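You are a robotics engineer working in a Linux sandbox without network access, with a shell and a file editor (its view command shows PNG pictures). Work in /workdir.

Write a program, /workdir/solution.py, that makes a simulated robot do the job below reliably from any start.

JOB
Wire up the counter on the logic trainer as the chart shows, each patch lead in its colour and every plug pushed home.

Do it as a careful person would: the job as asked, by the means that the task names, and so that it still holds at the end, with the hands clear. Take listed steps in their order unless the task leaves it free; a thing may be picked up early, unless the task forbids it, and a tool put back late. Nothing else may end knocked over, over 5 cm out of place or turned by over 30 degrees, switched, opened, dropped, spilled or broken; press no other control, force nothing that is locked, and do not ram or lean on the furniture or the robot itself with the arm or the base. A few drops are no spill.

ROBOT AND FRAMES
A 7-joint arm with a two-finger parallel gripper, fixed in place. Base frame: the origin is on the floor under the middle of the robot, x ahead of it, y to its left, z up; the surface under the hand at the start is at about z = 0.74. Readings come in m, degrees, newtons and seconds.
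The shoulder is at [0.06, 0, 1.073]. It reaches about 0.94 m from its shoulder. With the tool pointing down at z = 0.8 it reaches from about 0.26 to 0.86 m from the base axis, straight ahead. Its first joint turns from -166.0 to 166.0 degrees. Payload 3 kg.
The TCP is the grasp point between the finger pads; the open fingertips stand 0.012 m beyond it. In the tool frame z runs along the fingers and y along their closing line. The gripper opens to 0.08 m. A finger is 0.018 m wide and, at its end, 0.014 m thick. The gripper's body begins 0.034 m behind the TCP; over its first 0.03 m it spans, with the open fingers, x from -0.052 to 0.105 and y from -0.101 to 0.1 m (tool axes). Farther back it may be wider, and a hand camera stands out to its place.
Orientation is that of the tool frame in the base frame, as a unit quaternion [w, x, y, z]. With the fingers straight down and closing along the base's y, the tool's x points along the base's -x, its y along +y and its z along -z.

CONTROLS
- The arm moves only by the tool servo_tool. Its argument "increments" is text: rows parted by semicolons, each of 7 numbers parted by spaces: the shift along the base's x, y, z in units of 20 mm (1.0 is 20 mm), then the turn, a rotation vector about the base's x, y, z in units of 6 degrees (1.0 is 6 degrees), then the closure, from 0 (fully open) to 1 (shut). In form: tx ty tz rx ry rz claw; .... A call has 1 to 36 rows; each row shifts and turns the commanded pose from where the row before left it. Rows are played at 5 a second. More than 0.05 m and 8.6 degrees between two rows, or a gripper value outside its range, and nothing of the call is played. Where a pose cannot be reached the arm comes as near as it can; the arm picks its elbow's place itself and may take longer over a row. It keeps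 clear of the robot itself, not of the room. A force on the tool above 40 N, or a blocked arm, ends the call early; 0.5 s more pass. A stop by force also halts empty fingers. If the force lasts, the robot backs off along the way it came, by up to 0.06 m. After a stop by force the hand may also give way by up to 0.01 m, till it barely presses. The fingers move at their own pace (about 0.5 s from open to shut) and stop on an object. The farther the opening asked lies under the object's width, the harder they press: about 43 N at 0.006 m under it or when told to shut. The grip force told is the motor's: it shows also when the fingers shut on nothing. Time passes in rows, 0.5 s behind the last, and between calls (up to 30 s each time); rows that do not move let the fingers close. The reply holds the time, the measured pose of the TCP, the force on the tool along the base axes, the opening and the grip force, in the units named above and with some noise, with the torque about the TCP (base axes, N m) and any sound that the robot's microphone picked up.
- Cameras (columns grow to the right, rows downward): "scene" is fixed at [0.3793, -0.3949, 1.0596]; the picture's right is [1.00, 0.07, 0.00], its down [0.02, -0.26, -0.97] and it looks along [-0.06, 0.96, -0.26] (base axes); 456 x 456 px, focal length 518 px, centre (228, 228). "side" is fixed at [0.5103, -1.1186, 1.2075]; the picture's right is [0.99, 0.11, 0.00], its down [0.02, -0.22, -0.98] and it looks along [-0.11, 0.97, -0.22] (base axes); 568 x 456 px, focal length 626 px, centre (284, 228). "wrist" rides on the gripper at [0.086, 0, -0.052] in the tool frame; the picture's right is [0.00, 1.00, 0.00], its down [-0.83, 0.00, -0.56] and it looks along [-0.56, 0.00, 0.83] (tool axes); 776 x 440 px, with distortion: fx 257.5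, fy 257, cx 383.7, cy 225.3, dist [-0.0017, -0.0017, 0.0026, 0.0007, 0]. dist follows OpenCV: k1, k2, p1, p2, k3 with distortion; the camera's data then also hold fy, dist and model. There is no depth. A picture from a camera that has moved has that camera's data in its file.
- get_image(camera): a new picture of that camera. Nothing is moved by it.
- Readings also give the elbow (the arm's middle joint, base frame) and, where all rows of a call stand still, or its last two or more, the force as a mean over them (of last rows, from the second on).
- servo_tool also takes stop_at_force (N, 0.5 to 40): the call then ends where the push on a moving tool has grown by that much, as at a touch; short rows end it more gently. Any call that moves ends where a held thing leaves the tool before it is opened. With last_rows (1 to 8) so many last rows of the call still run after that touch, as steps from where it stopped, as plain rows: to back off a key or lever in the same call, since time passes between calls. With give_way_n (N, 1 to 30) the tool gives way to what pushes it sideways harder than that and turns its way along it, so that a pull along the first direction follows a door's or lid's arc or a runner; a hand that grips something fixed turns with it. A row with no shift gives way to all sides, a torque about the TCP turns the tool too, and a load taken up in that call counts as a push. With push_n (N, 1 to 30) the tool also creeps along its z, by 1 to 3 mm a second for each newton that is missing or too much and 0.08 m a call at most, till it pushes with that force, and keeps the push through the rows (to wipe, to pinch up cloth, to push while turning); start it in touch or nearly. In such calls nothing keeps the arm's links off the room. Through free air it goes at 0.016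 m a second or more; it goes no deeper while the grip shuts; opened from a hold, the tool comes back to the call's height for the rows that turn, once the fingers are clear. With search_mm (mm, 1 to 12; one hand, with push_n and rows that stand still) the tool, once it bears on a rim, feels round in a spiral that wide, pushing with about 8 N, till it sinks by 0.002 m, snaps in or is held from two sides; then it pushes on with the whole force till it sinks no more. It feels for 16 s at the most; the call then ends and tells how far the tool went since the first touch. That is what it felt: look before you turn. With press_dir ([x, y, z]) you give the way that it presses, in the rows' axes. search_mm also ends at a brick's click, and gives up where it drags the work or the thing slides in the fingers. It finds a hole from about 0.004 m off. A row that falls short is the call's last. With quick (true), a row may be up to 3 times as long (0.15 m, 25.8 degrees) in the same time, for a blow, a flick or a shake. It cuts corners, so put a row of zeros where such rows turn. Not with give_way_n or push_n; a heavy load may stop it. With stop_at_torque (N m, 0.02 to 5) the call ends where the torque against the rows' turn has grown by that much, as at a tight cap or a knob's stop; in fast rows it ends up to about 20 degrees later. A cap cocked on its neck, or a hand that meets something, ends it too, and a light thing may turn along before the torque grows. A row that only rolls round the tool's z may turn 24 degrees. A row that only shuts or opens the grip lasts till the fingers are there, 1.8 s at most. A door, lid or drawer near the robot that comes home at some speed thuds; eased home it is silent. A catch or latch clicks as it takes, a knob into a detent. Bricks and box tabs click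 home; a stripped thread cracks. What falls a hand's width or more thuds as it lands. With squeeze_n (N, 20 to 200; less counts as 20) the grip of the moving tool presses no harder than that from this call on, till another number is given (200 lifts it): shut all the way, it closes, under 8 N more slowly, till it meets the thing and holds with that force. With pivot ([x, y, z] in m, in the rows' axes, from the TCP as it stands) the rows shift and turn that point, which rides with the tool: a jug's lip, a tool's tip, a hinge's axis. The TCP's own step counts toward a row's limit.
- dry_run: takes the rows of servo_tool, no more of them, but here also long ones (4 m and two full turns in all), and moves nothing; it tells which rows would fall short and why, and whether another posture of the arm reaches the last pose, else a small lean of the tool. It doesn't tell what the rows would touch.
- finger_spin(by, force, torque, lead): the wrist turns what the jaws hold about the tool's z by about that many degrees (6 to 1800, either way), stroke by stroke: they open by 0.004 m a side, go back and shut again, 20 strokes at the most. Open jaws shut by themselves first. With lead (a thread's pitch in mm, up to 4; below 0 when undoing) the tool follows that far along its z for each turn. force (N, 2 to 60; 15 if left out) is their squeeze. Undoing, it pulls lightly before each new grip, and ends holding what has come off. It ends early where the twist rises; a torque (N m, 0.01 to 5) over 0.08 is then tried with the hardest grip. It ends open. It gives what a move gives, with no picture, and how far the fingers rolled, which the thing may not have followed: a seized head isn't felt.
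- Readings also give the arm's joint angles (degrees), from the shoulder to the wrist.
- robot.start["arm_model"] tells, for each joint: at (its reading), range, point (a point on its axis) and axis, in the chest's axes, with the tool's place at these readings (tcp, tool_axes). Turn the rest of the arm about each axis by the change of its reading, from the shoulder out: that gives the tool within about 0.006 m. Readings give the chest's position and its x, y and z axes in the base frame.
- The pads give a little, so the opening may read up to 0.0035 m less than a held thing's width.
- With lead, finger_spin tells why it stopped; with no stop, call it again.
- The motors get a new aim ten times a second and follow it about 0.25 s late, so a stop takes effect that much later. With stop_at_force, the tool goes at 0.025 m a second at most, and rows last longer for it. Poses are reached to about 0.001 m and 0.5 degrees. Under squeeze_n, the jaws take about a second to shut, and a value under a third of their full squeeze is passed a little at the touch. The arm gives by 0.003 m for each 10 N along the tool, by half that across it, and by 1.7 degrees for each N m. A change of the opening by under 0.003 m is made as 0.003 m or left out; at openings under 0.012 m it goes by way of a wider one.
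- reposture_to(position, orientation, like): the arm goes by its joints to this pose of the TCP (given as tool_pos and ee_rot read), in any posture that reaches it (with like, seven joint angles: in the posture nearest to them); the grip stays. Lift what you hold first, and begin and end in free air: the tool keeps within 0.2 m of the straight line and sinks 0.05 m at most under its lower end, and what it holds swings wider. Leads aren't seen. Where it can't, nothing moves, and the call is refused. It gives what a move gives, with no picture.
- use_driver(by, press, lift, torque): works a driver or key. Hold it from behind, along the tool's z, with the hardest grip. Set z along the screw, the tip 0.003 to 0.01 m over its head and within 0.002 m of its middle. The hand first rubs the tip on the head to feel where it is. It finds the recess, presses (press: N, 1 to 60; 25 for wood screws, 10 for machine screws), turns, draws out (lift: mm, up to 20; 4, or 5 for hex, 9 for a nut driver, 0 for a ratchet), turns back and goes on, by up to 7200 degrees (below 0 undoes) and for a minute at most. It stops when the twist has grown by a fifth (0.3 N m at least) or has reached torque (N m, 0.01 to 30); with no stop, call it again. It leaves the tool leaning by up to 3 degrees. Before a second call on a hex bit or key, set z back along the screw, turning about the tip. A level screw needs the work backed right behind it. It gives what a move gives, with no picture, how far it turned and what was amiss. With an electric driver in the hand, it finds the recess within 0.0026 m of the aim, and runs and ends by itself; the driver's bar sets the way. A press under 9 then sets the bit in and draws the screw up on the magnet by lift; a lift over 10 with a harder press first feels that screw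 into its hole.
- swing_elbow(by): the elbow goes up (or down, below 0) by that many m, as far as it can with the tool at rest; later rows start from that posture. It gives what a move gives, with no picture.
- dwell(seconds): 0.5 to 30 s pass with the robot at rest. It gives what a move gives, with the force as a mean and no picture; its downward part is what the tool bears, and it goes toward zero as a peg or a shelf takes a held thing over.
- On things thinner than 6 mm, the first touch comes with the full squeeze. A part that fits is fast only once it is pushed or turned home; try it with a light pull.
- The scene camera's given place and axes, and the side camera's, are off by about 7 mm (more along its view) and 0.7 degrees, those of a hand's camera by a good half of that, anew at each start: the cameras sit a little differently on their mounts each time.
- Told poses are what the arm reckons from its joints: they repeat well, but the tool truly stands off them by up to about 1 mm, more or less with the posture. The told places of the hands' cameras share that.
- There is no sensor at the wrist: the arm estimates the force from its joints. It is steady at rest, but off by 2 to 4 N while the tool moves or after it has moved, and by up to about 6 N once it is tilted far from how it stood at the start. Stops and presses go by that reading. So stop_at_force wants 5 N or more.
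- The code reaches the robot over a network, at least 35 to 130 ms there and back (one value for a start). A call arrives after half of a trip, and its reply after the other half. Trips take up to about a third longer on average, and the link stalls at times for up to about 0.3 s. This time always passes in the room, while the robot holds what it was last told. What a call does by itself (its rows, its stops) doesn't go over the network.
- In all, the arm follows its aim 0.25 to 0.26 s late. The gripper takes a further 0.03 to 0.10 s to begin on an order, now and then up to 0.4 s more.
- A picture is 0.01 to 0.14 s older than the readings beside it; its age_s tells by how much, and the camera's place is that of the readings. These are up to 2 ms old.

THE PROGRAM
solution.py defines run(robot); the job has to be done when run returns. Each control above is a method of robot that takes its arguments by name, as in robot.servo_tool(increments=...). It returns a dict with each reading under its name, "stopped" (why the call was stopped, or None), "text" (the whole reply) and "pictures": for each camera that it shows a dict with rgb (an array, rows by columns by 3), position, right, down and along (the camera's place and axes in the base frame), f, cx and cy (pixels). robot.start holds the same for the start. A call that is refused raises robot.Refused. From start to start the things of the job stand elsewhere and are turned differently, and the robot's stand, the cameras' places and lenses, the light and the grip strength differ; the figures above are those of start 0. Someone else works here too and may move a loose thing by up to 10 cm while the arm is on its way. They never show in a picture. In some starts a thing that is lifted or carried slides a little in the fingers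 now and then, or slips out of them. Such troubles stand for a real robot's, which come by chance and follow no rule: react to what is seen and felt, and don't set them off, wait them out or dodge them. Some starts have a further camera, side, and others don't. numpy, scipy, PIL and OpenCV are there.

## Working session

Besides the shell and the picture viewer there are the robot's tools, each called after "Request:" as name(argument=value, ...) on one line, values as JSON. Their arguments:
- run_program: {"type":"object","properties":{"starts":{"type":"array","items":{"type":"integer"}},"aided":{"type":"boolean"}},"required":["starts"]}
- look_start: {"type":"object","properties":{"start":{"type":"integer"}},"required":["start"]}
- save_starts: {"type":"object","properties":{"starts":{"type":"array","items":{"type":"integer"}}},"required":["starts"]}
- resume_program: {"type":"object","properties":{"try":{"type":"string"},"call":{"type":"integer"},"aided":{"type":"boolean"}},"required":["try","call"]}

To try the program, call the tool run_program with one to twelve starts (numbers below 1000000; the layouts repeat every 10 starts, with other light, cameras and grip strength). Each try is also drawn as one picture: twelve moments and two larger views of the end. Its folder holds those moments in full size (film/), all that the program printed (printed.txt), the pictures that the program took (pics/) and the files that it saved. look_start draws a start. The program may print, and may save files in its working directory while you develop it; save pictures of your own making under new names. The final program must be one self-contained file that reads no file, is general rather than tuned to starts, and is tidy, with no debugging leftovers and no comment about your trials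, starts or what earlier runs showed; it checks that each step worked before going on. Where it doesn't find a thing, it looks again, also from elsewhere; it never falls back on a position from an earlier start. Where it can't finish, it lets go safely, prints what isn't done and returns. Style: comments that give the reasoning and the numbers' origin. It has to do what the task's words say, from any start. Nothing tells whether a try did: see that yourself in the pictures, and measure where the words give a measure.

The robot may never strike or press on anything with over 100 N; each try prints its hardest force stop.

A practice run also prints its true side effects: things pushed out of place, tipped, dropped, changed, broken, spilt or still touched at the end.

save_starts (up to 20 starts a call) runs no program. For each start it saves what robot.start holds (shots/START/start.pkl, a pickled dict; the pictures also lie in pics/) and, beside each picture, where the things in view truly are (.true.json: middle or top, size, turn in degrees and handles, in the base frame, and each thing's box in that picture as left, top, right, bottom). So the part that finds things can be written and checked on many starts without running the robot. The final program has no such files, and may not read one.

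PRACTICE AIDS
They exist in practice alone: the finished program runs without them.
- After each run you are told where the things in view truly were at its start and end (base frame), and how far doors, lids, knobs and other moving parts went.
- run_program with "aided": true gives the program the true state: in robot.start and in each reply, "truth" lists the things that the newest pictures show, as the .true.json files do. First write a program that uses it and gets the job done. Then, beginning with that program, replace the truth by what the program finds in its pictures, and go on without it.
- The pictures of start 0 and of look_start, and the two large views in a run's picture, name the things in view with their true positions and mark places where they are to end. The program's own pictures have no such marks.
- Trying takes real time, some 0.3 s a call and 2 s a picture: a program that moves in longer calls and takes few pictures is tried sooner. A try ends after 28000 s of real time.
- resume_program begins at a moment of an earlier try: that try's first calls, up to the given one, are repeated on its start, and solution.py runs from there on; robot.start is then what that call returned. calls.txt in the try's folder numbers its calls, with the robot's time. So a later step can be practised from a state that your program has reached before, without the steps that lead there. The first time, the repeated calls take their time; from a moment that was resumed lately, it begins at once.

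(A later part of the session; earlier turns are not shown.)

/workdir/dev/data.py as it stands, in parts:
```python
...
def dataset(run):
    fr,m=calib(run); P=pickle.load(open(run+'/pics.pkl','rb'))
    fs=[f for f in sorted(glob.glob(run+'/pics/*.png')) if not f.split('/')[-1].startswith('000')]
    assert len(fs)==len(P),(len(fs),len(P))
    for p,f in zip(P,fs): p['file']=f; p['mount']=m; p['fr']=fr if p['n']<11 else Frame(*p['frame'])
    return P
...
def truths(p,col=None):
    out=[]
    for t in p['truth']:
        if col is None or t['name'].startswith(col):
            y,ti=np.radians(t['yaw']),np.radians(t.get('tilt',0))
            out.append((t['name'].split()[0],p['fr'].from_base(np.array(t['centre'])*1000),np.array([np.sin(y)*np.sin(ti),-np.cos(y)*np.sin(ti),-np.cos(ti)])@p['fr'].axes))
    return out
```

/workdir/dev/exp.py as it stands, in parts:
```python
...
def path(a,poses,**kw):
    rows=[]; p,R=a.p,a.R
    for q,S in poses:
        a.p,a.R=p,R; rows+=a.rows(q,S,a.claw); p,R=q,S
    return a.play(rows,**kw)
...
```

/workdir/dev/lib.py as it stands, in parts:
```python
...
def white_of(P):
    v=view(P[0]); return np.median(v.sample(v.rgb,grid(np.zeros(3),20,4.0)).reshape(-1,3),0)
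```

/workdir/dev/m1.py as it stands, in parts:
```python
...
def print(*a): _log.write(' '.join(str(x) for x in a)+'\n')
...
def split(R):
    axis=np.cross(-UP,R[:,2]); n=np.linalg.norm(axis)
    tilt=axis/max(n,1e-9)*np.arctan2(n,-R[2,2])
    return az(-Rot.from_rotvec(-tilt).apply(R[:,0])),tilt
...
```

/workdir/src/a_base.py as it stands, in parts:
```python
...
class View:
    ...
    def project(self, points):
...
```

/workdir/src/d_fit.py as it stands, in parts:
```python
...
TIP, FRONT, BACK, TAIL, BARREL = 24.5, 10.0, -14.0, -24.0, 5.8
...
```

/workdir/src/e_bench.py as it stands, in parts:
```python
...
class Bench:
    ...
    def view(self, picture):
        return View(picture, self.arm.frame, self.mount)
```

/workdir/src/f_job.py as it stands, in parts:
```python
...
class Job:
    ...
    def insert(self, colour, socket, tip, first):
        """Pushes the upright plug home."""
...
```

```bash
cd /workdir && cat src/e_bench.py src/f_job.py src/x_dbg.py
```

```text
def hand_points(opening):
    """Points on the parts of the hand that come near things, in the tool's frame. The sizes are
    those given for the gripper; the camera is a 36 mm cube on a stalk."""
    def box(xs, ys, zs):
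        return np.stack(np.meshgrid(*(np.linspace(a, b, int(abs(b - a) / 8) + 2) for a, b in (xs, ys, zs))), -1).reshape(-1, 3)

    half = opening / 2
    finger = np.vstack([box((-9, 9), (half, half + 14), (-12, 12)), box((-9, 9), (half + 5, half + 20), (-34, -20))])
    rest = np.vstack([box((-25, 25), (-100, 100), (-34, -42)), box((-52, -25), (-15, 15), (-45, -60)),
                      box((25, 70), (-10, 10), (-45, -53)), box((70, 106), (-18, 18), (-39, -75))])
    return np.vstack([finger, finger * [1, -1, 1]]), rest


def ink(view):
    """How much darker each pixel is than its surroundings: the print on the panel stands out."""
    grey = cv2.cvtColor(view.rgb, cv2.COLOR_RGB2GRAY)
    return np.clip(np.log((cv2.medianBlur(grey, 21) + 6.0) / (grey + 6.0)), 0, 0.5).astype(np.float32)


class Bench:
    """What is known of the trainer and its surroundings, and the looks that keep it up to date."""

    def __init__(self, arm):
        self.arm = arm
        self.mount, pictures = find_trainer(arm)
        self.filled = {}        # socket: colour of the plug that is home in it
        views = [View(picture, arm.frame, self.mount) for picture in pictures]
        self.white = np.median(views[0].sample(views[0].rgb, grid(np.zeros(3), 20, 4.0)).reshape(-1, 3), 0)
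        self.chart = self.find_chart(views[0])
        # The panel's print, taken while no lead covers it, later tells whether the trainer has slid.
        self.spots = grid(np.zeros(3), 136, 1.0)[55:-55]
        seen = np.array([in_sight(view, self.spots) for view in views])
        self.print = (seen * [view.sample(ink(view), self.spots) for view in views]).sum(0) / np.maximum(seen.sum(0), 1)

    def find_chart(self, view):
        """Slope and offset of the chart's foot: where paper first shows behind the trainer."""
        points = grid(np.array([0, 225, TABLE]), 120, 1.0)[:100, ::4]
        paper = cv2.blur(view.sample(shades(view.rgb, self.white)[..., 2].copy(), points), (1, 3)) > -0.1
        found = paper.any(0)
        if found.sum() < 20:
            return 0.0, points[0, 0, 1]
        slope, offset, _, _ = theilslopes(points[paper.argmax(0), 0, 1][found], points[0, found, 0], method='joint')
        return slope, offset

    def clearance(self, points, table=True):
        """Least distance of points from the table, the case, the chart, the button and the plugs in place."""
        x, y, z = points.T
        beyond = np.abs(points - TABLE * UP) - np.r_[HALF, -TABLE]
        gaps = [np.linalg.norm(np.maximum(beyond, 0), axis=1) + np.minimum(beyond.max(1), 0)]
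        if table:
            gaps.append(z - TABLE)
        # The chart leans back by 20 degrees; 8 mm allow for the error of its foot.
        gaps.append(np.maximum((self.chart[0] * x + self.chart[1] - 8 - y) * 0.94 + (z - TABLE) * 0.34, np.abs(x) - 330))
        for foot, height in [(BUTTON, 6)] + [(SOCKETS[name], FRONT - TAIL + 4) for name in self.filled]:
            gaps.append(np.hypot(np.hypot(x - foot[0], y - foot[1]), np.maximum(z - height, 0)) - BARREL)
        return np.min(gaps)

    def match(self, picture, frame):
        """Fits the print to a picture, starting from a frame: (fit, the better frame, how far off it was)."""
        view = View(picture, frame, self.mount)
        seen = in_sight(view, self.spots)
        if seen.mean() < 0.12:
            return None, frame, 0.0
        dark = ink(view)
        printed = seen & (self.print > 0.08)
        some = np.linspace(0, printed.sum() - 1, 1200).astype(int)
        spots, weights = self.spots[printed][some], self.print[printed][some]
        middle = spots.mean(0)

        def score(x, spread):
            angle, arms = np.radians(x[:, 2])[:, None, None], spots - middle
            moved = middle + arms * np.cos(angle) + np.cross(UP, arms) * np.sin(angle) + x[:, None] * [1, 1, 0]
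            return view.sample(cv2.GaussianBlur(dark, (0, 0), (spread - 1) ** 2 + 0.5), moved) @ weights / (weights @ weights)

        x, fit = search(score, [0, 0, 0], [2.5, 2.5, 1.0], 9, 120)
        yaw = x[2] if abs(x[2]) > 0.6 else 0.0      # less is within the error of one view
        origin = middle + x * [1, 1, 0] - turn(UP * yaw) @ middle
        return fit, Frame(frame.to_base(origin), frame.yaw + yaw), np.hypot(*x[:2]) + 3 * abs(yaw)

    def search_widely(self, picture):
        """A rough frame for a trainer that has moved by up to 130 mm and 45 degrees."""
        frame = self.arm.frame
        view = View(picture, frame, self.mount)
        points = grid(np.zeros(3), 145, 2.0)
        plan = view.sample(cv2.GaussianBlur(ink(view), (0, 0), 1.5), points)
        plan = (plan - cv2.blur(plan, (9, 9))) * in_sight(view, points)
        pattern = np.pad(cv2.blur(np.float32(self.print), (3, 3))[::2, ::2], ((40, 39), (12, 12)))
        best = (0.0, frame)
        for yaw in np.arange(-45, 45.1, 1.5):
            turned = cv2.warpAffine(pattern, cv2.getRotationMatrix2D((80, 80.5), -yaw, 1), (161, 161))
            _, score, _, (column, row) = cv2.minMaxLoc(cv2.matchTemplate(np.float32(plan), turned, cv2.TM_CCORR))
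            if score > best[0]:
                best = (score, Frame(frame.to_base(2.0 * np.array([column - 65, row - 65, 0])), frame.yaw + yaw))
        return best[1]

    def look(self, tolerance=3.0):
        """Takes a picture, and moves the frame along if the trainer is off by more than tolerance mm."""
        picture = take(self.arm).picture
        fit, frame, off = self.match(picture, self.arm.frame)
        if fit is not None and fit < 0.5:       # a true match fits by 0.55 to 1.1, a false one by under 0.35
            (fit, frame, _), off = self.match(picture, self.search_widely(picture)), np.inf
        if fit is not None and fit > 0.5 and off > tolerance:
            log('## trainer slid' if off > 3 else '   track', self.arm.frame.from_base(frame.origin), frame.yaw - self.arm.frame.yaw, fit)  #D
            self.arm.frame = frame
        elif fit is not None and fit <= 0.5: log('## lost', fit)  #D
        return picture

    def view(self, picture):
        return View(picture, self.arm.frame, self.mount)


# The chart: colour, first socket, second socket. Working outwards from the middle of the panel keeps
# each new lead outside of the arches of the earlier ones.
LEADS = [('blue', '8', 'Q8'), ('green', '4', 'Q4'), ('yellow', '2', 'Q2'), ('red', '1', 'Q1'),
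         ('white', 'SLOW', 'CLK'), ('black', 'OUT', 'CLEAR')]
# Where the camera points at each socket, so that the fingers pass between the neighbours and the
# hand stays clear of the chart.
SIDES = {'8': 45, '4': 45, '2': 45, '1': 45, 'OUT': -20, 'SLOW': -65,
         'Q8': -120, 'Q4': -120, 'Q2': -118, 'Q1': -115, 'CLK': -65, 'CLEAR': -60}
# Where on the case's top edge a plug is swung upright, and which way the camera points there. The
# camera comes down over the panel, so its lane has to be free; a second plug's lane lies on that
# side of the first plug where the cord does not wind round a finger.
FIRST_LANE = ((-75, -85, 0), 90)
LANES = {'Q8': ((72, -85, 0), 90), 'Q4': ((100, -85, 0), 90), 'Q2': ((128, -85, 0), 90),
         'Q1': ((140, -12, 0), 180), 'CLK': ((-140, -20, 0), 0), 'CLEAR': ((-72, -85, 0), 90)}
# Where the lead's other plug is laid down while the first goes to its socket.
RESTS = {'8': (-30, -165), '4': (-10, -165), '2': (10, -165), '1': (40, -165),
         'SLOW': (-215, -85), 'OUT': (-200, -165)}
GRIP = np.array([-0.5, 0.0, 7.0])       # where the barrel is pinched, in the tool's frame
NEAR_TABLE = 70.0                       # height at which a lead is drawn over the table


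class Job:
    def __init__(self, robot):
        self.arm = Arm(robot)
        robot.arm = self.arm  #D
        self.bench = Bench(self.arm)
        self.hints = {}     # colour: where its loose plug was last seen or laid
        log('## frame', self.arm.frame.origin, self.arm.frame.yaw, 'mount', self.bench.mount * 10, 'chart', np.array(self.bench.chart) * [100, 1])  #D

    def loose_plugs(self, pictures, colour, middle, reach):
        views = [self.bench.view(picture) for picture in pictures]
        likes = [likeness(view.rgb, self.bench.white, colour) for view in views]
        plugs = [plug for plug in find_plugs(views, likes, middle, reach)
                 if all(np.linalg.norm((plug.middle - SOCKETS[name])[:2]) > 12 for name in self.bench.filled)]
        log('   plugs', colour, [(round(float(p.fit), 2), np.round(p.middle).tolist(), round(azimuth(p.axis)), round(np.degrees(np.arcsin(-p.axis[2])))) for p in plugs[:4]])  #D
        return [plug for plug in plugs if plug.fit > max(0.5, plugs[0].fit - 0.2)]

    def look_from(self, places, lean=0.0):
        pictures = []
        for place in places:
            self.arm.move(place, hand(-90, lean), 200)
            pictures.append(self.bench.look())
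        return pictures

    def survey(self):
        """Notes where each lead lies. Two rows of three views cover the table twice."""
        self.arm.reposture(np.array([-220, -140, 220]), hand(-90))
        pictures = self.look_from([(x, y, 220) for x, y in ((-220, -140), (0, -140), (200, -140), (200, 10), (0, 10), (-220, 10))])
        for colour, _, second in LEADS:
            plugs = self.loose_plugs(pictures, colour, np.array([-30, -50, 0]), 400) if second not in self.bench.filled else []
            self.hints[colour] = np.mean([plug.middle for plug in plugs[:1]], 0) if plugs else None

    def find(self, colour):
        """The loose plugs of a colour."""
        for again in (False, True):
            if again or self.hints.get(colour) is None:
                self.survey()
            spot = self.hints[colour]
            if spot is not None:
                over = np.array([np.clip(spot[0], -270, 270), min(spot[1], 30), 165])
                self.arm.move(np.r_[self.arm.place[:2], max(self.arm.place[2], 150)], speed=200)
                self.arm.reposture(over + [-55, -15, 0], hand(-90))
                pictures = [self.bench.look()] + self.look_from([over + [55, 15, 0]])
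                plugs = self.loose_plugs(pictures, colour, spot, 150)
                if plugs:
                    return plugs
        raise Trouble('no loose plug is found')

    def plan_grasp(self, plug):
        """The best way to pinch a plug across its barrel, camera on the pin's side, or None:
        (cost, the tool's place, its axes, the opening, where along the plug it is pinched)."""
        side, dip = azimuth(plug.axis), np.degrees(np.arcsin(-plug.axis[2]))
        plans = []
        for along, lean, opening in itertools.product((-12, -9, -6), (0, 10, -10, 20, -20), (24, 18)):
            axes = hand(side, lean)
            fingers, rest = (points @ axes.T for points in hand_points(opening))
            place = plug.at(along) - axes @ GRIP
            rise = max(0, TABLE + 1.5 - (place + fingers)[:, 2].min())      # the fingertips just clear the table
            place = place + rise * UP
            gap = min(min(self.bench.clearance(place + back * UP + fingers, table=False) + 2,
                          self.bench.clearance(place + back * UP + rest)) for back in (0, 15, 35))
            if gap > 2.5 and rise < 3.5:
                cost = (along + 12) / 2 + abs(dip + lean - 20) / 25 + abs(lean) / 10 + (24 - opening) / 6 + rise / 2 + 12 / gap
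                plans.append((cost, place, axes, opening, along))
        return min(plans, key=lambda plan: plan[0], default=None)

    def pick(self, colour):
        """Picks up a loose plug of that colour; gives where along it the fingers pinch."""
        arm = self.arm
        self.tag(colour, 'find')  #D
        plugs = self.find(colour)
        plans = [(plan[0] - 5 * plug.fit, plug, plan) for plug in plugs for plan in [self.plan_grasp(plug)] if plan]
        if not plans:
            raise Trouble('the plug lies too near to something')
        _, plug, (_, place, axes, arm.opening, _) = min(plans, key=lambda plan: plan[0])
        self.hints[colour] = plug.middle
        # Two near views fix the plug to a millimetre, and show that it is still there.
        self.tag(colour, 'near')  #D
        level_hand = hand(azimuth(plug.axis))
        aside = level_hand[:, 1] * (45 if level_hand[:, 1] @ place > 0 else -45)
        arm.reposture(np.r_[(place + aside)[:2], 110], level_hand)
        pictures = [self.bench.look()]
        arm.move(np.r_[(place + 15 * level_hand[:, 0] * -1)[:2], 55], level_hand)
        pictures.append(self.bench.look())
        plugs = [other for other in self.loose_plugs(pictures, colour, plug.middle, 30)
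                 if np.linalg.norm(other.middle - plug.middle) < 12 and other.axis @ plug.axis > 0.8]
        plan = plugs and self.plan_grasp(plugs[0])
        if not plan:
            raise Trouble('the plug is not as it seemed')
        _, place, axes, arm.opening, along = plan
        log('## grasp', place, plan[0], side_and_tilt(axes), arm.opening, along); inhand(arm, colour, 'table')  #D
        arm.follow([(place + 35 * UP, axes), (place + 8 * UP, axes)], 100)
        arm.move(place, axes, 25)
        arm.grip(0, squeeze_n=20)       # light enough for the barrel to turn between the pads
        self.check_hold()
        arm.move(np.r_[place[:2], NEAR_TABLE], level_hand, 100)
        return along

    def tag(self, *tag):  #D
        self.arm.robot.tag = tag  #D

    def check_hold(self):
        if not 8.5 < self.arm.width < 13:       # the barrel reads 10 to 12, the cord 2 to 3
            raise Trouble('the barrel is not between the fingers')

    def see_held(self, colour, anchor, along, slide, swings):
        view = self.bench.view(self.bench.look(tolerance=0))
        plug = fit_held(view, shades(view.rgb, self.bench.white), likeness(view.rgb, self.bench.white, colour),
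                        self.arm.place, self.arm.axes, anchor, along, slide, swings)
        r = inhand(self.arm, colour, str(self.arm.robot.tag[1])); log('   seen', plug.fit, 'beta', swing_of(plug), 'tip', plug.at(TIP), 'true', r[0] + TIP * r[1] if r else '')  #D
        return plug

    def draw(self, goal, axes):
        """Draws the held lead to a place beside the case, going round by the front."""
        start = self.arm.place
        route = [start]
        if np.sign(start[0]) * (abs(start[0]) > 150) != np.sign(goal[0]) * (abs(goal[0]) > 150) or abs(start[0]) <= 150:
            route += [np.array([x, min(y, -140), NEAR_TABLE]) for x, y in
                      ((np.sign(start[0]) * max(abs(start[0]), 180 * (start[1] > -110 and abs(start[0]) > 140)), start[1]), goal[:2])]
        route.append(goal)
        # The roll is spread evenly over the way.
        side = side_and_tilt(self.arm.axes)[0]
        wrist = self.arm.wrist_angle(start, side, self.arm.reading['joint angles'][6])
        roll = wrap(self.arm.bearing(goal) - self.arm.bearing(start)) - (self.arm.wrist_angle(goal, side_and_tilt(axes)[0]) - wrist)
        shares = np.cumsum(np.linalg.norm(np.diff(route, axis=0), axis=1) + 1)
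        self.arm.follow([(place, hand(side + roll * share)) for place, share in zip(route[1:], shares / shares[-1])], 120)

    def swing_upright(self, colour, along, lane):
        """Presses the pin against the case's wall so that the plug turns between the pads until it
        points along the fingers. Gives the pin's tip in the tool's frame."""
        arm = self.arm
        edge, side = np.array(lane[0], float), lane[1]
        inward, length = level(side), TIP - along
        self.tag(colour, 'before')  #D
        self.draw(edge - 48 * inward + NEAR_TABLE * UP, hand(side))
        self.check_hold()
        plug = self.see_held(colour, GRIP, along, [0.56, 0, 0.83], np.arange(-20, 112, 2))
        swing, pinch = swing_of(plug), plug.at(along) * [1, 0, 1]
        # The pin has to point down by 21 degrees at least, or the wall would push it back instead.
        lean = -max(0, swing - 69)
        poses = []
        for share in np.linspace(0, 1, 18):
            slant, late = np.radians((swing + lean) * (1 - share)), max(0, 2 * share - 1)
            axes = hand(side, lean * (1 - late))
            tip = edge + inward * (1 - 3 * late ** 2) - UP * (12 - 3 * late)
            poses.append((tip - length * (inward * np.sin(slant) - UP * np.cos(slant)) - axes @ pinch, axes))
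        first, axes = poses[0]
        arm.follow([(np.r_[(first - 12 * inward)[:2], NEAR_TABLE - 10], axes), (first - 6 * inward, axes)], 90)
        arm.follow(poses, 30)
        arm.grip(0, squeeze_n=200)
        inhand(arm, colour, 'pivoted')  #D
        tip_x = (edge - 2 * inward - arm.place) @ arm.axes[:, 0]      # the pin now lies against the wall
        arm.follow([(arm.place - 6 * inward, hand(side)), (arm.place - 20 * inward + 55 * UP, hand(side))], 90)
        self.check_hold()
        self.tag(colour, 'upright')  #D
        plug = self.see_held(colour, pinch, along, [0.56, 0, 0.83], np.arange(-20, 112, 2))
        log('   wall tip x', tip_x)  #D
        if abs(swing_of(plug)) > 14:
            raise Trouble('the plug did not turn upright')
        return np.array([tip_x, *plug.at(TIP)[1:]])

    def lay(self, colour, socket):
        """Lifts the whole lead and lays its other plug on the mat, pin away from the socket."""
        arm = self.arm
        rest, goal = np.array([*RESTS[socket], 0.0]), SOCKETS[socket]
        way = unit(goal - rest)
        axes = hand(azimuth(way))
        self.tag(colour, 'lay')  #D
        arm.follow([(arm.place + [0, -25, 100], arm.axes), (rest + 30 * way + 290 * UP, axes)], 130)
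        inhand(arm, colour, 'hang')  #D
        arm.follow([(rest + 35 * way + 225 * UP, axes), (rest + 90 * way + 180 * UP, axes)], 80)
        inhand(arm, colour, 'laid')  #D
        self.hints[colour] = rest

    def insert(self, colour, socket, tip, first):
        """Pushes the upright plug home."""
        arm = self.arm
        axes = hand(SIDES[socket])
        touch = SOCKETS[socket] - axes @ tip        # the tool's place when the tip is level with the panel
        if not first:
            arm.move(np.r_[arm.place[:2], touch[2] + 70], axes)
        arm.follow([(touch + 70 * UP, axes), (touch + 9 * UP, axes)], 90)
        self.check_hold()
        self.tag(colour, 'hover')  #D
        plug = self.see_held(colour, tip, TIP, [0, 0, 1], np.arange(-10, 11, 2))
        tip = np.array([tip[0], (tip[1] + plug.at(TIP)[1]) / 2, (tip[2] + plug.at(TIP)[2]) / 2])
        touch = SOCKETS[socket] - axes @ tip
        arm.heard = ''
        arm.move(touch + 3 * UP, axes, 30)
        arm.move(touch - 8 * UP, axes, 12)
        depth = touch[2] - arm.place[2]
        self.tag(colour, 'in'); self.bench.look(); inhand(arm, colour, 'in %.1f' % depth)  #D
        if depth < 2.5:
            arm.shift(25 * UP)
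            raise Trouble('the pin missed the socket')
        for push in (22, 28, 34):
            arm.play([(np.zeros(3), np.zeros(3))] * 7, push_n=push, give_way_n=2, press_dir=[0, 0, -1])
            inhand(arm, colour, 'pushed %d %s' % (push, arm.heard))  #D
            if 'snap' in arm.heard or arm.place[2] < 22:
                break
        if 'snap' not in arm.heard:
            arm.shift(35 * UP, 30)
            raise Trouble('the plug did not snap home')
        self.bench.filled[socket] = colour
        arm.shift(UP * np.clip(0.4 * arm.force[2], 0, 14), 40)      # takes the strain out of the arm
        arm.grip(18)
        arm.shift(30 * UP, 60)
        arm.shift(100 * UP)
        self.tag(colour, 'up'); arm.robot.get_image(camera='scene'); inhand(arm, colour, 'up')  #D

    def let_go(self, colour):
        """Puts down whatever is held, on the mat in front of the trainer, and lifts the hand."""
        arm = self.arm
        if arm.opening == 0 and arm.width > 1:
            spot = np.array([np.clip(arm.place[0], -200, 120), -150, NEAR_TABLE])
            arm.move(np.r_[arm.place[:2], max(arm.place[2], NEAR_TABLE)])
            arm.move(np.r_[spot[:2], arm.place[2]], hand(-90), 100)
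            arm.move(np.r_[spot[:2], TABLE + 55], speed=80)
            self.hints[colour] = spot
        arm.grip(30)
        arm.move(np.r_[arm.place[:2], max(arm.place[2], 150)], speed=100)

    def plug_in(self, colour, socket, first):
        for attempt in range(3):
            log('## =====', colour, socket, attempt)  #D
            try:
                along = self.pick(colour)
                tip = self.swing_upright(colour, along, FIRST_LANE if first else LANES[socket])
                if first:
                    self.lay(colour, socket)
                self.insert(colour, socket, tip, first)
                return True
            except Trouble as trouble:
                print(f'{colour} plug for {socket}: {trouble}')
                log('## TROUBLE', colour, socket, trouble)  #D
                self.let_go(colour)
        return False


def run(robot):
    robot = Spy(robot)  #D
    try:
        job = Job(robot)
    except Trouble as trouble:
        print(f'Not done: no lead is wired, as {trouble}.')
        return
    for colour, first, second in LEADS:
        if not (job.plug_in(colour, first, True) and job.plug_in(colour, second, False)):
            print(f'Not done: the {colour} lead from {first} to {second}.')
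    log('## END', len(job.bench.filled))  #D

import time, pickle
_log=open('log.txt','w',buffering=1)
def log(*a): _log.write(' '.join(str(np.round(x,1).tolist() if isinstance(x,np.ndarray) else (round(float(x),2) if isinstance(x,(float,np.floating)) else x)) for x in a)+'\n')
_SKIP=('text','truth','pictures','time_s','tool_pos','ee_rot','ft_force','torque','width','grasp_force','joint angles','elbow','chest position','chest axes',"joints allow a turn about the tool's z of",'mean force','stops so far')
class Spy:
    def __init__(s,r): s.r=r; s.start=r.start; s.Refused=r.Refused; s.arm=None; s.tag=('',''); s.truth=[]; s.n=0; s.pics=[]; s.t0=time.time()
    def __getattr__(s,name):
        f=getattr(s.r,name)
        def call(**kw):
            s.n+=1; o=f(**kw); s.truth=o.get('truth',s.truth)
            if name=='get_image' and s.arm:
                p=o['pictures'][kw['camera']]
                s.pics.append(dict(n=s.n,tag=s.tag,cam=kw['camera'],position=list(p['position']),truth=[t for t in o.get('truth',[]) if 'plug' in t['name']],frame=(s.arm.frame.origin,s.arm.frame.yaw),place=s.arm.place,axes=s.arm.axes,width=s.arm.width))
                pickle.dump(s.pics,open('pics.pkl','wb'))
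            if 'tool_pos' in o and s.arm:
                old=s.arm.reading; s.arm.reading=o; sd,tl=side_and_tilt(s.arm.axes)
                log(' ',s.n,name[:4],o['time_s'],s.arm.place,round(sd),round(np.linalg.norm(tl)),'F',s.arm.force,'w',s.arm.width,'q',np.round(o['joint angles']).astype(int).tolist(),f'{time.time()-s.t0:.0f}s',{k:v for k,v in kw.items() if k not in('increments','position','orientation','like')} or '',{k:str(v)[:150] for k,v in o.items() if k not in _SKIP and v} or '')
                s.arm.reading=old
            return o
        return call
def true_plugs(arm,col):
    out=[]
    for t in arm.robot.truth:
        if t['name']==col+' patch plug':
            y,ti=np.radians(t['yaw']),np.radians(t.get('tilt',0))
            out.append((arm.frame.from_base(np.array(t['centre'])*1000),np.array([np.sin(y)*np.sin(ti),-np.cos(y)*np.sin(ti),-np.cos(ti)])@arm.frame.axes))
    return out
def inhand(a,col,tag=''):
    ps=true_plugs(a,col)
    if not ps: log('##',tag,'not seen'); return
    c,d=min(ps,key=lambda q:np.linalg.norm(q[0]-a.place))
    cl=a.axes.T@(c-a.place); dl=a.axes.T@d
    log('##',tag,'c',cl,'beta',np.degrees(np.arctan2(dl[0],dl[2])),'gam',np.degrees(np.arcsin(dl[1])),'|',[(np.round(c,1).tolist(),round(azimuth(d)),round(np.degrees(np.arcsin(-d[2])))) for c,d in ps])
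    return cl,dl
```

```bash
cd /workdir && cat dev/lg.py dev/lib.py dev/data.py dev/mont.py; ls runs; for s in 20 21; do echo "=== $s"; grep -E '##|seen|wall tip' runs/011_start$s/log.txt | sed -e 's/| \[.*//' | cut -c1-170 | head -70; done
```

```text
import re,sys
# lg.py run from_pattern [count] : compact log
r=sys.argv[1]; pat=sys.argv[2] if len(sys.argv)>2 else ''; n=int(sys.argv[3]) if len(sys.argv)>3 else 60; moves=len(sys.argv)>4
on=False
for l in open(f'/workdir/runs/{r}/log.txt'):
    if not on and re.search(pat,l): on=True
    if not on: continue
    ismove=re.match(r'\s+\d+ (serv|repo)',l)
    if ismove and not moves: continue
    if l.startswith('   track'): continue
    l=re.sub(r" q \[.*?\] \d+s","",l); l=re.sub(r"'press_dir': \[0, 0, -1\]|'give_way_n': 2, ","",l); l=l.replace(', ',',').replace('.0,',',').replace('.0]',']')
    print(l[:200].rstrip()); n-=1
    if n<=0: break
import sys,os,time; sys.path.insert(0,'/workdir/dev')
from data import *
for f in sorted(glob.glob('/workdir/src/[c-w]_*.py')): exec(compile(open(f).read(),f,'exec'))
def white_of(P):
    v=view(P[0]); return np.median(v.sample(v.rgb,grid(np.zeros(3),20,4.0)).reshape(-1,3),0)
import sys,glob,json,pickle,re; sys.path.insert(0,'/workdir/src')
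from a_base import *
def load(png):
    c=json.load(open(png[:-4]+'.json')); c['rgb']=cv2.imread(png)[:,:,::-1].copy(); return c
def calib(run):
    L=[l for l in open(run+'/log.txt') if l.startswith('## frame')][0]
    v=[float(x) for x in re.findall(r'-?\d+\.?\d*',L)]
    return Frame(v[:3],v[3]),np.array(v[4:10])/10
def dataset(run):
    fr,m=calib(run); P=pickle.load(open(run+'/pics.pkl','rb'))
    fs=[f for f in sorted(glob.glob(run+'/pics/*.png')) if not f.split('/')[-1].startswith('000')]
    assert len(fs)==len(P),(len(fs),len(P))
    for p,f in zip(P,fs): p['file']=f; p['mount']=m; p['fr']=fr if p['n']<11 else Frame(*p['frame'])
    return P
def view(p,V=View): return V(load(p['file']),p['fr'],p['mount'] if p['cam']=='wrist' else np.zeros(6))
def truths(p,col=None):
    out=[]
    for t in p['truth']:
        if col is None or t['name'].startswith(col):
            y,ti=np.radians(t['yaw']),np.radians(t.get('tilt',0))
            out.append((t['name'].split()[0],p['fr'].from_base(np.array(t['centre'])*1000),np.array([np.sin(y)*np.sin(ti),-np.cos(y)*np.sin(ti),-np.cos(ti)])@p['fr'].axes))
    return out
import sys,cv2,numpy as np
# mont.py out cols scale files...
out,cols,sc=sys.argv[1],int(sys.argv[2]),float(sys.argv[3])
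ims=[]
for f in sys.argv[4:]:
    im=cv2.imread(f); im=cv2.resize(im,None,fx=sc,fy=sc,interpolation=cv2.INTER_CUBIC if sc>1 else cv2.INTER_AREA)
    cv2.putText(im,f.split('/')[-1][:-4],(3,14),0,0.45,(0,255,255),1); ims.append(im)
h=max(i.shape[0] for i in ims); w=max(i.shape[1] for i in ims)
ims=[cv2.copyMakeBorder(i,0,h-i.shape[0],0,w-i.shape[1],0) for i in ims]
while len(ims)%cols: ims.append(np.zeros((h,w,3),np.uint8))
cv2.imwrite('/workdir/view/'+out+'.png',np.vstack([np.hstack(ims[i:i+cols]) for i in range(0,len(ims),cols)]))
002_start0
003_start0
004_start0
004_start10
005_start0
005_start10
006_start0
007_start0
008_start0
009_start0
009_start2
009_start4
009_start7
010_start0
010_start15
010_start2
010_start9
011_start20
011_start21
011_start22
011_start23
011_start25
011_start27
=== 20
## frame [358.2, 469.3, 774.1] -45.05 mount [6.2, 15.6, 22.3, 1.7, -0.2, -0.5] chart [-6.0, 128.8]
## ===== blue 8 0
## grasp [57.9, -131.7, -20.0] 1.47 (np.float64(165.49203064150674), array([ 0., -0.,  0.])) 24 -12
## table not seen
## before not seen
   seen 0.77 beta 88.0 tip [36.3, 1.4, 8.7] true 
## pivoted not seen
## upright not seen
   seen 0.8 beta 4.0 tip [2.3, 1.4, 43.8] true 
   wall tip x -0.08
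## hang not seen
## laid not seen
## hover not seen
   seen 0.81 beta 10.0 tip [-0.1, 0.7, 47.8] true 
## in 6.7 not seen
## pushed 22 snap not seen
## up not seen
## ===== blue Q8 0
## grasp [-34.4, -114.1, -8.0] 1.61 (np.float64(-75.40541276254646), array([ 0., -0.,  0.])) 24 -12
## table not seen
## before not seen
   seen 0.91 beta 60.0 tip [31.1, 0.7, 25.3] true 
## pivoted not seen
## upright not seen
   seen 0.79 beta 4.0 tip [1.5, 0.7, 42.6] true 
   wall tip x -0.31
## hover not seen
   seen 0.78 beta 10.0 tip [-0.3, -0.7, 46.1] true 
## in 4.7 not seen
## pushed 22  not seen
## pushed 28  not seen
=== 21
## frame [347.8, 609.3, 773.9] -54.5 mount [39.5, 17.4, 26.2, -3.0, -2.2, 0.9] chart [14.0, 153.0]
## ===== blue 8 0
## grasp [83.2, -124.3, -20.5] 2.21 (np.float64(175.862121141814), array([ 0., -0.,  0.])) 24 -12
## table not seen
## before not seen
   seen 0.85 beta 92.0 tip [37.4, 0.7, 7.8] true 
## pivoted not seen
## upright not seen
   seen 0.87 beta 8.0 tip [4.9, 0.7, 43.6] true 
   wall tip x 1.09
## hang not seen
## laid not seen
## hover not seen
   seen 0.88 beta 10.0 tip [1.1, -0.7, 48.1] true 
## in 2.0 not seen
## TROUBLE blue 8 the pin missed the socket
## ===== blue 8 1
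## TROUBLE blue 8 the plug is not as it seemed
## ===== blue 8 2
## TROUBLE blue 8 the plug is not as it seemed
## ===== green 4 0
## grasp [-101.5, -168.8, -19.4] 1.46 (np.float64(5.304369372633724), array([ 0., -0.,  0.])) 24 -12
## table c [27.2, -1.6, 83.3] beta 90.26 gam 7.8 
## before c [11.1, 0.2, 8.7] beta 89.93 gam 0.28 
   seen 0.83 beta 88.0 tip [36.8, 0.7, 9.5] true [35.6, 0.3, 8.7]
## pivoted c [-2.5, -0.3, 20.2] beta 8.85 gam -1.33 
## upright c [-1.2, -0.6, 19.6] beta 8.87 gam -1.86 
   seen 0.86 beta 4.0 tip [2.6, 0.0, 44.2] true [2.6, -1.3, 43.8]
   wall tip x 0.73
## hang c [-2.1, 0.2, 19.4] beta 8.94 gam -1.76 
## laid c [-2.2, -0.1, 20.1] beta 8.94 gam -1.63 
## hover c [-2.3, -0.3, 20.2] beta 8.71 gam -1.78 
   seen 0.81 beta 10.0 tip [0.7, 0.0, 48.2] true [1.4, -1.1, 44.4]
## in 5.2 c [-2.0, -0.0, 20.0] beta 5.89 gam -1.08 
## pushed 22 snap c [-3.6, -0.0, 19.5] beta 1.43 gam -0.32 
## up c [1.1, -2.7, 147.8] beta 1.54 gam -0.43 
## ===== green Q4 0
## grasp [-29.3, -194.6, -16.0] 0.77 (np.float64(-80.32349047560811), array([ 0., -0.,  0.])) 24 -12
## table c [25.3, -0.7, 81.1] beta 80.85 gam 5.09 
## before c [11.0, -0.4, 10.4] beta 80.98 gam 5.55 
   seen 0.88 beta 78.0 tip [36.0, 0.7, 15.8] true [35.1, 2.0, 14.2]
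## pivoted c [-1.1, 0.0, 20.7] beta 5.04 gam 2.77 
## upright c [-1.0, 0.0, 20.5] beta 4.65 gam 2.68 
   seen 0.81 beta 4.0 tip [2.9, 0.7, 44.7] true [1.0, 1.2, 44.9]
   wall tip x -0.04
## hover c [-1.6, 0.3, 20.7] beta 4.29 gam 2.16 
   seen 0.85 beta 10.0 tip [-0.0, 0.0, 46.7] true [0.3, 1.2, 45.1]
## in 4.4 c [-1.4, 0.3, 20.2] beta 4.49 gam 2.74 
## pushed 22  c [-1.5, -0.3, 20.5] beta 4.71 gam 2.14 
## pushed 28  c [-1.9, 0.1, 20.5] beta 3.8 gam 1.71 
```

```bash
cd /workdir && python3 dev/lg.py 011_start21 '===== green Q4' 80 m | tail -32; echo; python3 dev/lg.py 011_start21 '===== green 4' 80 m | grep -A14 'hover c'
```

```text
   plugs green [(0.69,[-27,-205,-25],-80,3),(0.44,[-48,-104,-13],-68,44),(0.42,[-39,-148,-24],103,6),(0.35,[-44,-129,-20],108,2)]
  117 repo 205.8 [-72.8,-200.9,110.1] -80 0 F [0.1,-1.3,-1.3] w 17.9
  119 serv 208.1 [-33.3,-180.1,55.2] -79 0 F [-0.1,-0.5,0.3] w 24.0
   plugs green [(0.65,[-27,-206,-24],-80,7),(0.19,[-28,-215,-12],143,64)]
## grasp [-29.3,-194.6,-16] 0.77 (np.float64(-80.32349047560811),array([ 0.,-0., 0.])) 24 -12
## table c [25.3,-0.7,81.1] beta 80.85 gam 5.09 | [([-28,-205,-25.9],-84,9),([60.2,-55.4,12.1],54,89)]
  121 serv 210.8 [-29,-194.2,-8.1] -80 0 F [1,-0.3,1] w 24.0
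  122 serv 211.9 [-28.8,-194.2,-16.1] -81 0 F [1.7,-0.1,1.4] w 24.0
  123 serv 213.3 [-29.6,-194.7,-16] -81 0 F [1,-0.1,1] w 10.9 {'squeeze_n': 20}
  124 serv 214.9 [-28.4,-194.6,69.6] -80 0 F [1.6,-0.8,0.5] w 10.9
  125 serv 220.2 [98.8,-131.7,70.5] 90 0 F [-0.5,-1.9,0.2] w 10.9
## before c [11,-0.4,10.4] beta 80.98 gam 5.55 | [([98.4,-120.6,60.1],85,9),([60.3,-55.3,12.1],0,90)]
   seen 0.88 beta 78.0 tip [36,0.7,15.8] true [35.1,2,14.2]
  127 serv 222.6 [100.2,-123.1,9] 90 9 F [-0.5,-1,-0.3] w 10.9
  128 serv 226.9 [99.4,-87.1,35.9] 90 0 F [-0,-2.9,-1.4] w 10.9
  129 serv 227.7 [99.4,-87.1,35.8] 90 0 F [-0,-2.9,-1.4] w 10.6 {'squeeze_n': 200}
## pivoted c [-1.1,0,20.7] beta 5.04 gam 2.77 | [([99.5,-88.1,15.1],61,84),([60.3,-55.3,12.1],0,90)]
  130 serv 229.4 [100,-107,91.6] 90 0 F [0.8,-2.5,-0.3] w 10.6
## upright c [-1,0,20.5] beta 4.65 gam 2.68 | [([99.9,-108.1,71.1],61,85),([60.2,-55.2,12.1],0,90)]
   seen 0.81 beta 4.0 tip [2.9,0.7,44.7] true [1,1.2,44.9]
   wall tip x -0.04
  132 serv 236.1 [99.8,-107.1,115.2] -120 0 F [-0.3,-1.3,-0.7] w 10.6
  133 serv 239.2 [-13.5,-21.6,53.8] -120 0 F [0.5,-1.6,0] w 10.6
## hover c [-1.6,0.3,20.7] beta 4.29 gam 2.16 | [([-12.5,-20.4,33.1],-148,85),([60.8,-55.5,12.1],0,90)]
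   seen 0.85 beta 10.0 tip [-0,0,46.7] true [0.3,1.2,45.1]
  135 serv 240.3 [-13.4,-21.2,48.6] -120 0 F [-0.4,-2.1,-0.2] w 10.6
  136 serv 242.0 [-13.9,-21.1,41.3] -120 0 F [1.1,-2.9,6.5] w 10.6
## in 4.4 c [-1.4,0.3,20.2] beta 4.49 gam 2.74 | [([-13.3,-19.8,21.1],-148,85),([60.8,-55.5,12.1],0,90)]
  138 serv 244.3 [-14.2,-21.1,38.6] -120 0 F [1.2,-4,22.3] w 10.6 {'push_n': 22,}
## pushed 22  c [-1.5,-0.3,20.5] beta 4.71 gam 2.14 | [([-13.3,-19.8,18.1],-149,85),([60.8,-55.5,11.1],0,90)]
  139 serv 245.4 [-14.1,-21.7,38.6] -120 0 F [0.3,-4.3,1.8] w 10.6 {'push_n': 28,} {'stopped': 'stopped in row 3: the force on the tool passed its limit at 40 N (the readings are from after the stop);
## pushed 28  c [-1.9,0.1,20.5] beta 3.8 gam 1.71 | [([-13.3,-19.8,18.1],-150,86),([60.8,-55.5,12.1],0,90)]

## hover c [-2.3,-0.3,20.2] beta 8.71 gam -1.78 | [([-32.1,-193.5,-24.9],-92,18),([58.3,-56.5,33.1],57,81)]
   seen 0.81 beta 10.0 tip [0.7,0,48.2] true [1.4,-1.1,44.4]
  103 serv 186.1 [60.1,-55,49.2] 45 0 F [0,-0.5,-2] w 10.9
  104 serv 187.8 [60.6,-55.7,41.1] 45 0 F [-3,-3.2,5.1] w 10.9
## in 5.2 c [-2,-0,20] beta 5.89 gam -1.08 | [([-28.8,-204.4,-26.9],-84,8),([59.1,-57.1,21.1],57,84)]
  106 serv 190.1 [62.3,-53.6,30.6] 45 0 F [1.9,0.4,13.9] w 10.9 {'push_n': 22,} {'heard': 'snap'}
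## pushed 22 snap c [-3.6,-0,19.5] beta 1.43 gam -0.32 | [([-28,-205,-25.9],-84,9),([59.7,-56.2,11.1],55,89)]
  107 serv 191.0 [62.3,-53.9,30.8] 45 1 F [0.8,3.2,2.6] w 10.9
  108 serv 192.4 [62.5,-53.8,30.7] 45 1 F [0.2,-1.8,1.4] w 17.9
  109 serv 193.7 [62.2,-56.5,59.5] 45 1 F [0.1,-0.9,0.4] w 17.9
  110 serv 195.5 [61.9,-56.6,159.9] 45 1 F [0.1,-1.3,-2.4] w 17.9
## up c [1.1,-2.7,147.8] beta 1.54 gam -0.43 | [([-28,-205,-25.9],-84,9),([60.2,-55.4,12.1],54,89)]
## ===== green Q4 0
  112 serv 196.5 [61.9,-56.4,159.9] 45 1 F [-0.2,-1.5,-2] w 17.9
  113 repo 200.8 [-65.2,-179.8,165] -90 0 F [0,0,0.7] w 17.9
--
## hover c [-1.6,0.3,20.7] beta 4.29 gam 2.16 | [([-12.5,-20.4,33.1],-148,85),([60.8,-55.5,12.1],0,90)]
   seen 0.85 beta 10.0 tip [-0,0,46.7] true [0.3,1.2,45.1]
  135 serv 240.3 [-13.4,-21.2,48.6] -120 0 F [-0.4,-2.1,-0.2] w 10.6
  136 serv 242.0 [-13.9,-21.1,41.3] -120 0 F [1.1,-2.9,6.5] w 10.6
## in 4.4 c [-1.4,0.3,20.2] beta 4.49 gam 2.74 | [([-13.3,-19.8,21.1],-148,85),([60.8,-55.5,12.1],0,90)]
  138 serv 244.3 [-14.2,-21.1,38.6] -120 0 F [1.2,-4,22.3] w 10.6 {'push_n': 22,}
## pushed 22  c [-1.5,-0.3,20.5] beta 4.71 gam 2.14 | [([-13.3,-19.8,18.1],-149,85),([60.8,-55.5,11.1],0,90)]
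  139 serv 245.4 [-14.1,-21.7,38.6] -120 0 F [0.3,-4.3,1.8] w 10.6 {'push_n': 28,} {'stopped': 'stopped in row 3: the force on the tool passed its limit at 40 N (the readings are from after the stop);
## pushed 28  c [-1.9,0.1,20.5] beta 3.8 gam 1.71 | [([-13.3,-19.8,18.1],-150,86),([60.8,-55.5,12.1],0,90)]
```

```bash
cd /workdir && for s in 22 25 27; do echo "=== $s"; grep -E '##|seen|wall tip' runs/011_start$s/log.txt | grep -v 'not seen' | grep -vE '## (table|hang|laid|up) ' | sed -e 's/| \[.*//' -e 's/(np.float64.*))//' | cut -c1-130 | head -52; done
```

```text
=== 22
## frame [371.2, 494.5, 774.6] -50.09 mount [12.4, 11.7, 35.8, 0.3, -0.1, 4.1] chart [16.7, 164.7]
## ===== blue 8 0
## grasp [119.0, -150.0, -20.2] 1.61  24 -12
   seen 0.86 beta 88.0 tip [36.8, 0.0, 9.5] true 
   seen 0.87 beta 4.0 tip [2.6, 0.7, 44.2] true 
   wall tip x 0.3
   seen 0.81 beta 8.0 tip [0.3, 0.0, 47.7] true 
## ===== blue Q8 0
## grasp [-49.7, -154.3, -13.2] 0.74  24 -12
   seen 0.9 beta 60.0 tip [32.8, 0.7, 27.7] true 
   seen 0.85 beta 4.0 tip [2.6, 0.7, 44.2] true 
   wall tip x 1.21
   seen 0.86 beta 10.0 tip [1.2, 0.7, 46.7] true 
=== 25
## frame [243.9, 607.9, 771.3] -45.11 mount [-4.2, 13.7, -29.7, 3.0, -4.8, 0.7] chart [1.6, 131.3]
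## ===== blue 8 0
## grasp [162.2, -153.4, -18.5] 1.51  24 -12
   seen 0.86 beta 90.0 tip [36.8, -0.7, 8.2] true 
   seen 0.89 beta 6.0 tip [3.6, -0.7, 43.7] true 
   wall tip x 0.86
   seen 0.83 beta 8.0 tip [0.9, -0.7, 47.2] true 
=== 27
## frame [330.0, 512.8, 773.1] -42.16 mount [44.9, -16.0, 8.0, 1.1, -0.8, -0.1] chart [-4.2, 124.5]
## ===== blue 8 0
## grasp [79.1, -153.8, -20.5] 1.77  24 -12
   seen 0.83 beta 86.0 tip [35.9, 0.0, 9.5] true 
   seen 0.9 beta 4.0 tip [2.0, 0.0, 43.4] true 
   wall tip x 0.11
   seen 0.78 beta 10.0 tip [0.1, 0.0, 49.4] true 
## TROUBLE blue 8 the pin missed the socket
## ===== blue 8 1
## grasp [39.3, -183.9, -20.5] 1.64  24 -12
   seen 0.83 beta 86.0 tip [35.6, -0.7, 9.1] true 
   seen 0.88 beta 2.0 tip [0.2, -0.7, 42.6] true 
   wall tip x -0.45
   seen 0.79 beta 10.0 tip [-0.5, 0.0, 45.6] true 
## ===== blue Q8 0
## grasp [-67.1, -144.6, -14.3] 0.99  24 -12
   seen 0.87 beta 76.0 tip [34.6, 0.0, 15.4] true 
   seen 0.82 beta 2.0 tip [0.2, 0.0, 42.6] true 
   wall tip x -0.67
   seen 0.81 beta 10.0 tip [-0.7, -0.7, 48.1] true 
## TROUBLE blue Q8 the pin missed the socket
## ===== blue Q8 1
## grasp [-37.6, -135.3, -17.5] 4.27  24 -12
   seen 0.9 beta 42.0 tip [24.8, -0.7, 35.4] true 
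   seen 0.86 beta 70.0 tip [34.6, 0.0, 20.7] true 
   wall tip x -1.53
## TROUBLE blue Q8 the plug did not turn upright
## ===== blue Q8 2
## grasp [44.4, -143.0, -16.5] 1.12  24 -12
   seen 0.85 beta 76.0 tip [34.4, 0.0, 15.0] true 
   seen 0.81 beta 2.0 tip [0.2, 0.0, 42.6] true 
   wall tip x -1.12
   seen 0.81 beta 10.0 tip [-1.1, -0.7, 47.6] true 
## TROUBLE blue Q8 the pin missed the socket
## ===== green 4 0
## grasp [-89.4, -176.5, -19.9] 1.49  24 -12
## before c [11.9, 0.1, 7.7] beta 90.05 gam 0.65 
   seen 0.82 beta 94.0 tip [37.0, 0.0, 6.1] true [36.4, 0.4, 7.7]
## pivoted c [0.6, 0.2, 19.6] beta 7.17 gam -1.13 
## upright c [0.1, -0.5, 19.5] beta 6.81 gam -1.15 
   seen 0.88 beta 4.0 tip [2.3, 0.0, 43.8] true [3.0, -1.0, 43.8]
   wall tip x 0.84
## hover c [-0.2, -0.7, 18.6] beta 6.78 gam -1.1 
   seen 0.84 beta 10.0 tip [0.8, 0.0, 47.3] true [2.7, -1.1, 42.9]
## in 5.8 c [-0.9, -0.4, 18.9] beta 4.71 gam -1.05 
## pushed 22 snap c [-1.1, 0.2, 18.7] beta 1.3 gam -0.92 
## ===== green Q4 0
## grasp [-26.3, -142.9, -14.1] 0.72  24 -12
## before c [9.6, 0.2, 10.5] beta -69.34 gam -28.19 
   seen 0.87 beta 76.0 tip [34.6, 0.0, 15.4] true [-10.6, -11.4, 18.1]
## pivoted c [-1.3, -0.2, 17.7] beta -4.92 gam -7.24 
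## upright c [-1.4, 1.2, 17.4] beta -5.15 gam -7.58 
```

```bash
cd /workdir && tail -3 runs/011_start21/log.txt | cut -c1-200; tail -2 runs/011_start23/log.txt | cut -c1-200; head -12 runs/011_start21/calls.txt | cut -c1-150; ls runs/011_start21; python3 - <<'E'
import sys; sys.path.insert(0,'dev')
from lib import *
P=dataset('runs/011_start21')
print([(p['n'],p['tag'],p['file'].split('/')[-1]) for p in P if p['tag'][1] in('hover','upright','in')])
E
```

```text
## pushed 22  c [-1.5, -0.3, 20.5] beta 4.71 gam 2.14 | [([-13.3, -19.8, 18.1], -149, 85), ([60.8, -55.5, 11.1], 0, 90)]
  139 serv 245.4 [-14.1, -21.7, 38.6] -120 0 F [0.3, -4.3, 1.8] w 10.6 q [76, 40, -10, 101, 10, 40, 55] 541s {'push_n': 28, 'give_way_n': 2, 'press_dir': [0, 0, -1]} {'stopped': 'stopped in row 3: the
## pushed 28  c [-1.9, 0.1, 20.5] beta 3.8 gam 1.71 | [([-13.3, -19.8, 18.1], -150, 86), ([60.8, -55.5, 12.1], 0, 90)]
  442 serv 716.7 [-58.4, 45.9, 38.4] -65 1 F [0.6, -3.3, 28.1] w 10.5 q [64, 44, 7, 93, -8, 43, 4] 2089s {'push_n': 28, 'give_way_n': 2, 'press_dir': [0, 0, -1]} 
## pushed 28  c [-1.8, 0.6, 21.9] beta -4.15 gam 1.49 | [([-59.7, 47.5, 16.5], 128, 85), ([-112.0, 45.8, 10.5], 0, 90)]
1 3.5 s reposture_to
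2 3.6 s get_image
3 6.2 s servo_tool
4 6.3 s get_image
5 8.2 s servo_tool
6 8.3 s get_image
7 12.4 s servo_tool
8 12.6 s get_image
9 15.7 s servo_tool
10 15.8 s get_image
11 22.8 s reposture_to
12 23.6 s servo_tool
calls.txt
film
film.png
log.txt
pics
pics.pkl
printed.txt
solution.py
[(43, ('blue', 'upright'), '054_wrist.png'), (47, ('blue', 'hover'), '059_wrist.png'), (50, ('blue', 'in'), '063_wrist.png'), (98, ('green', 'upright'), '118_wrist.png'), (102, ('green', 'hover'), '123_wrist.png'), (105, ('green', 'in'), '126_wrist.png'), (131, ('green', 'upright'), '155_wrist.png'), (134, ('green', 'hover'), '159_wrist.png'), (137, ('green', 'in'), '162_wrist.png')]
```

```bash
cd /workdir && cat > dev/t14.py <<'E'
import sys; sys.path.insert(0,'/workdir/dev')
from lib import *
tiles=[]
for run,ns in (('011_start21',(98,102,131,134)),('011_start21',(43,47,50,137))):
    P=dataset('runs/'+run); W=white_of(P)
    for p in P:
        if p['n'] in ns:
            v=view(p); im=v.rgb[:,:,::-1].copy()
            x0,y0,w,h=330,130,110,190; S=3
            t=cv2.resize(im[y0:y0+h,x0:x0+w],None,fx=S,fy=S,interpolation=cv2.INTER_CUBIC)
            for c,cc,d in truths(p,p['tag'][0]):
                if np.linalg.norm(cc-p['place'])<40:
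                    for s in (TIP,FRONT,BACK):
                        u=(v.project(cc+s*d)-[x0,y0]+.5)*S
                        cv2.drawMarker(t,tuple(int(a) for a in u),(0,0,255),0,7,1)
            cv2.putText(t,f"{p['n']} {p['tag']}",(3,14),0,.45,(0,255,255),1)
            tiles.append(t)
cv2.imwrite('view/out.png',np.vstack([np.hstack(tiles[:4]),np.hstack(tiles[4:])]))
E
python3 dev/t14.py
```

```text
(no output)
```

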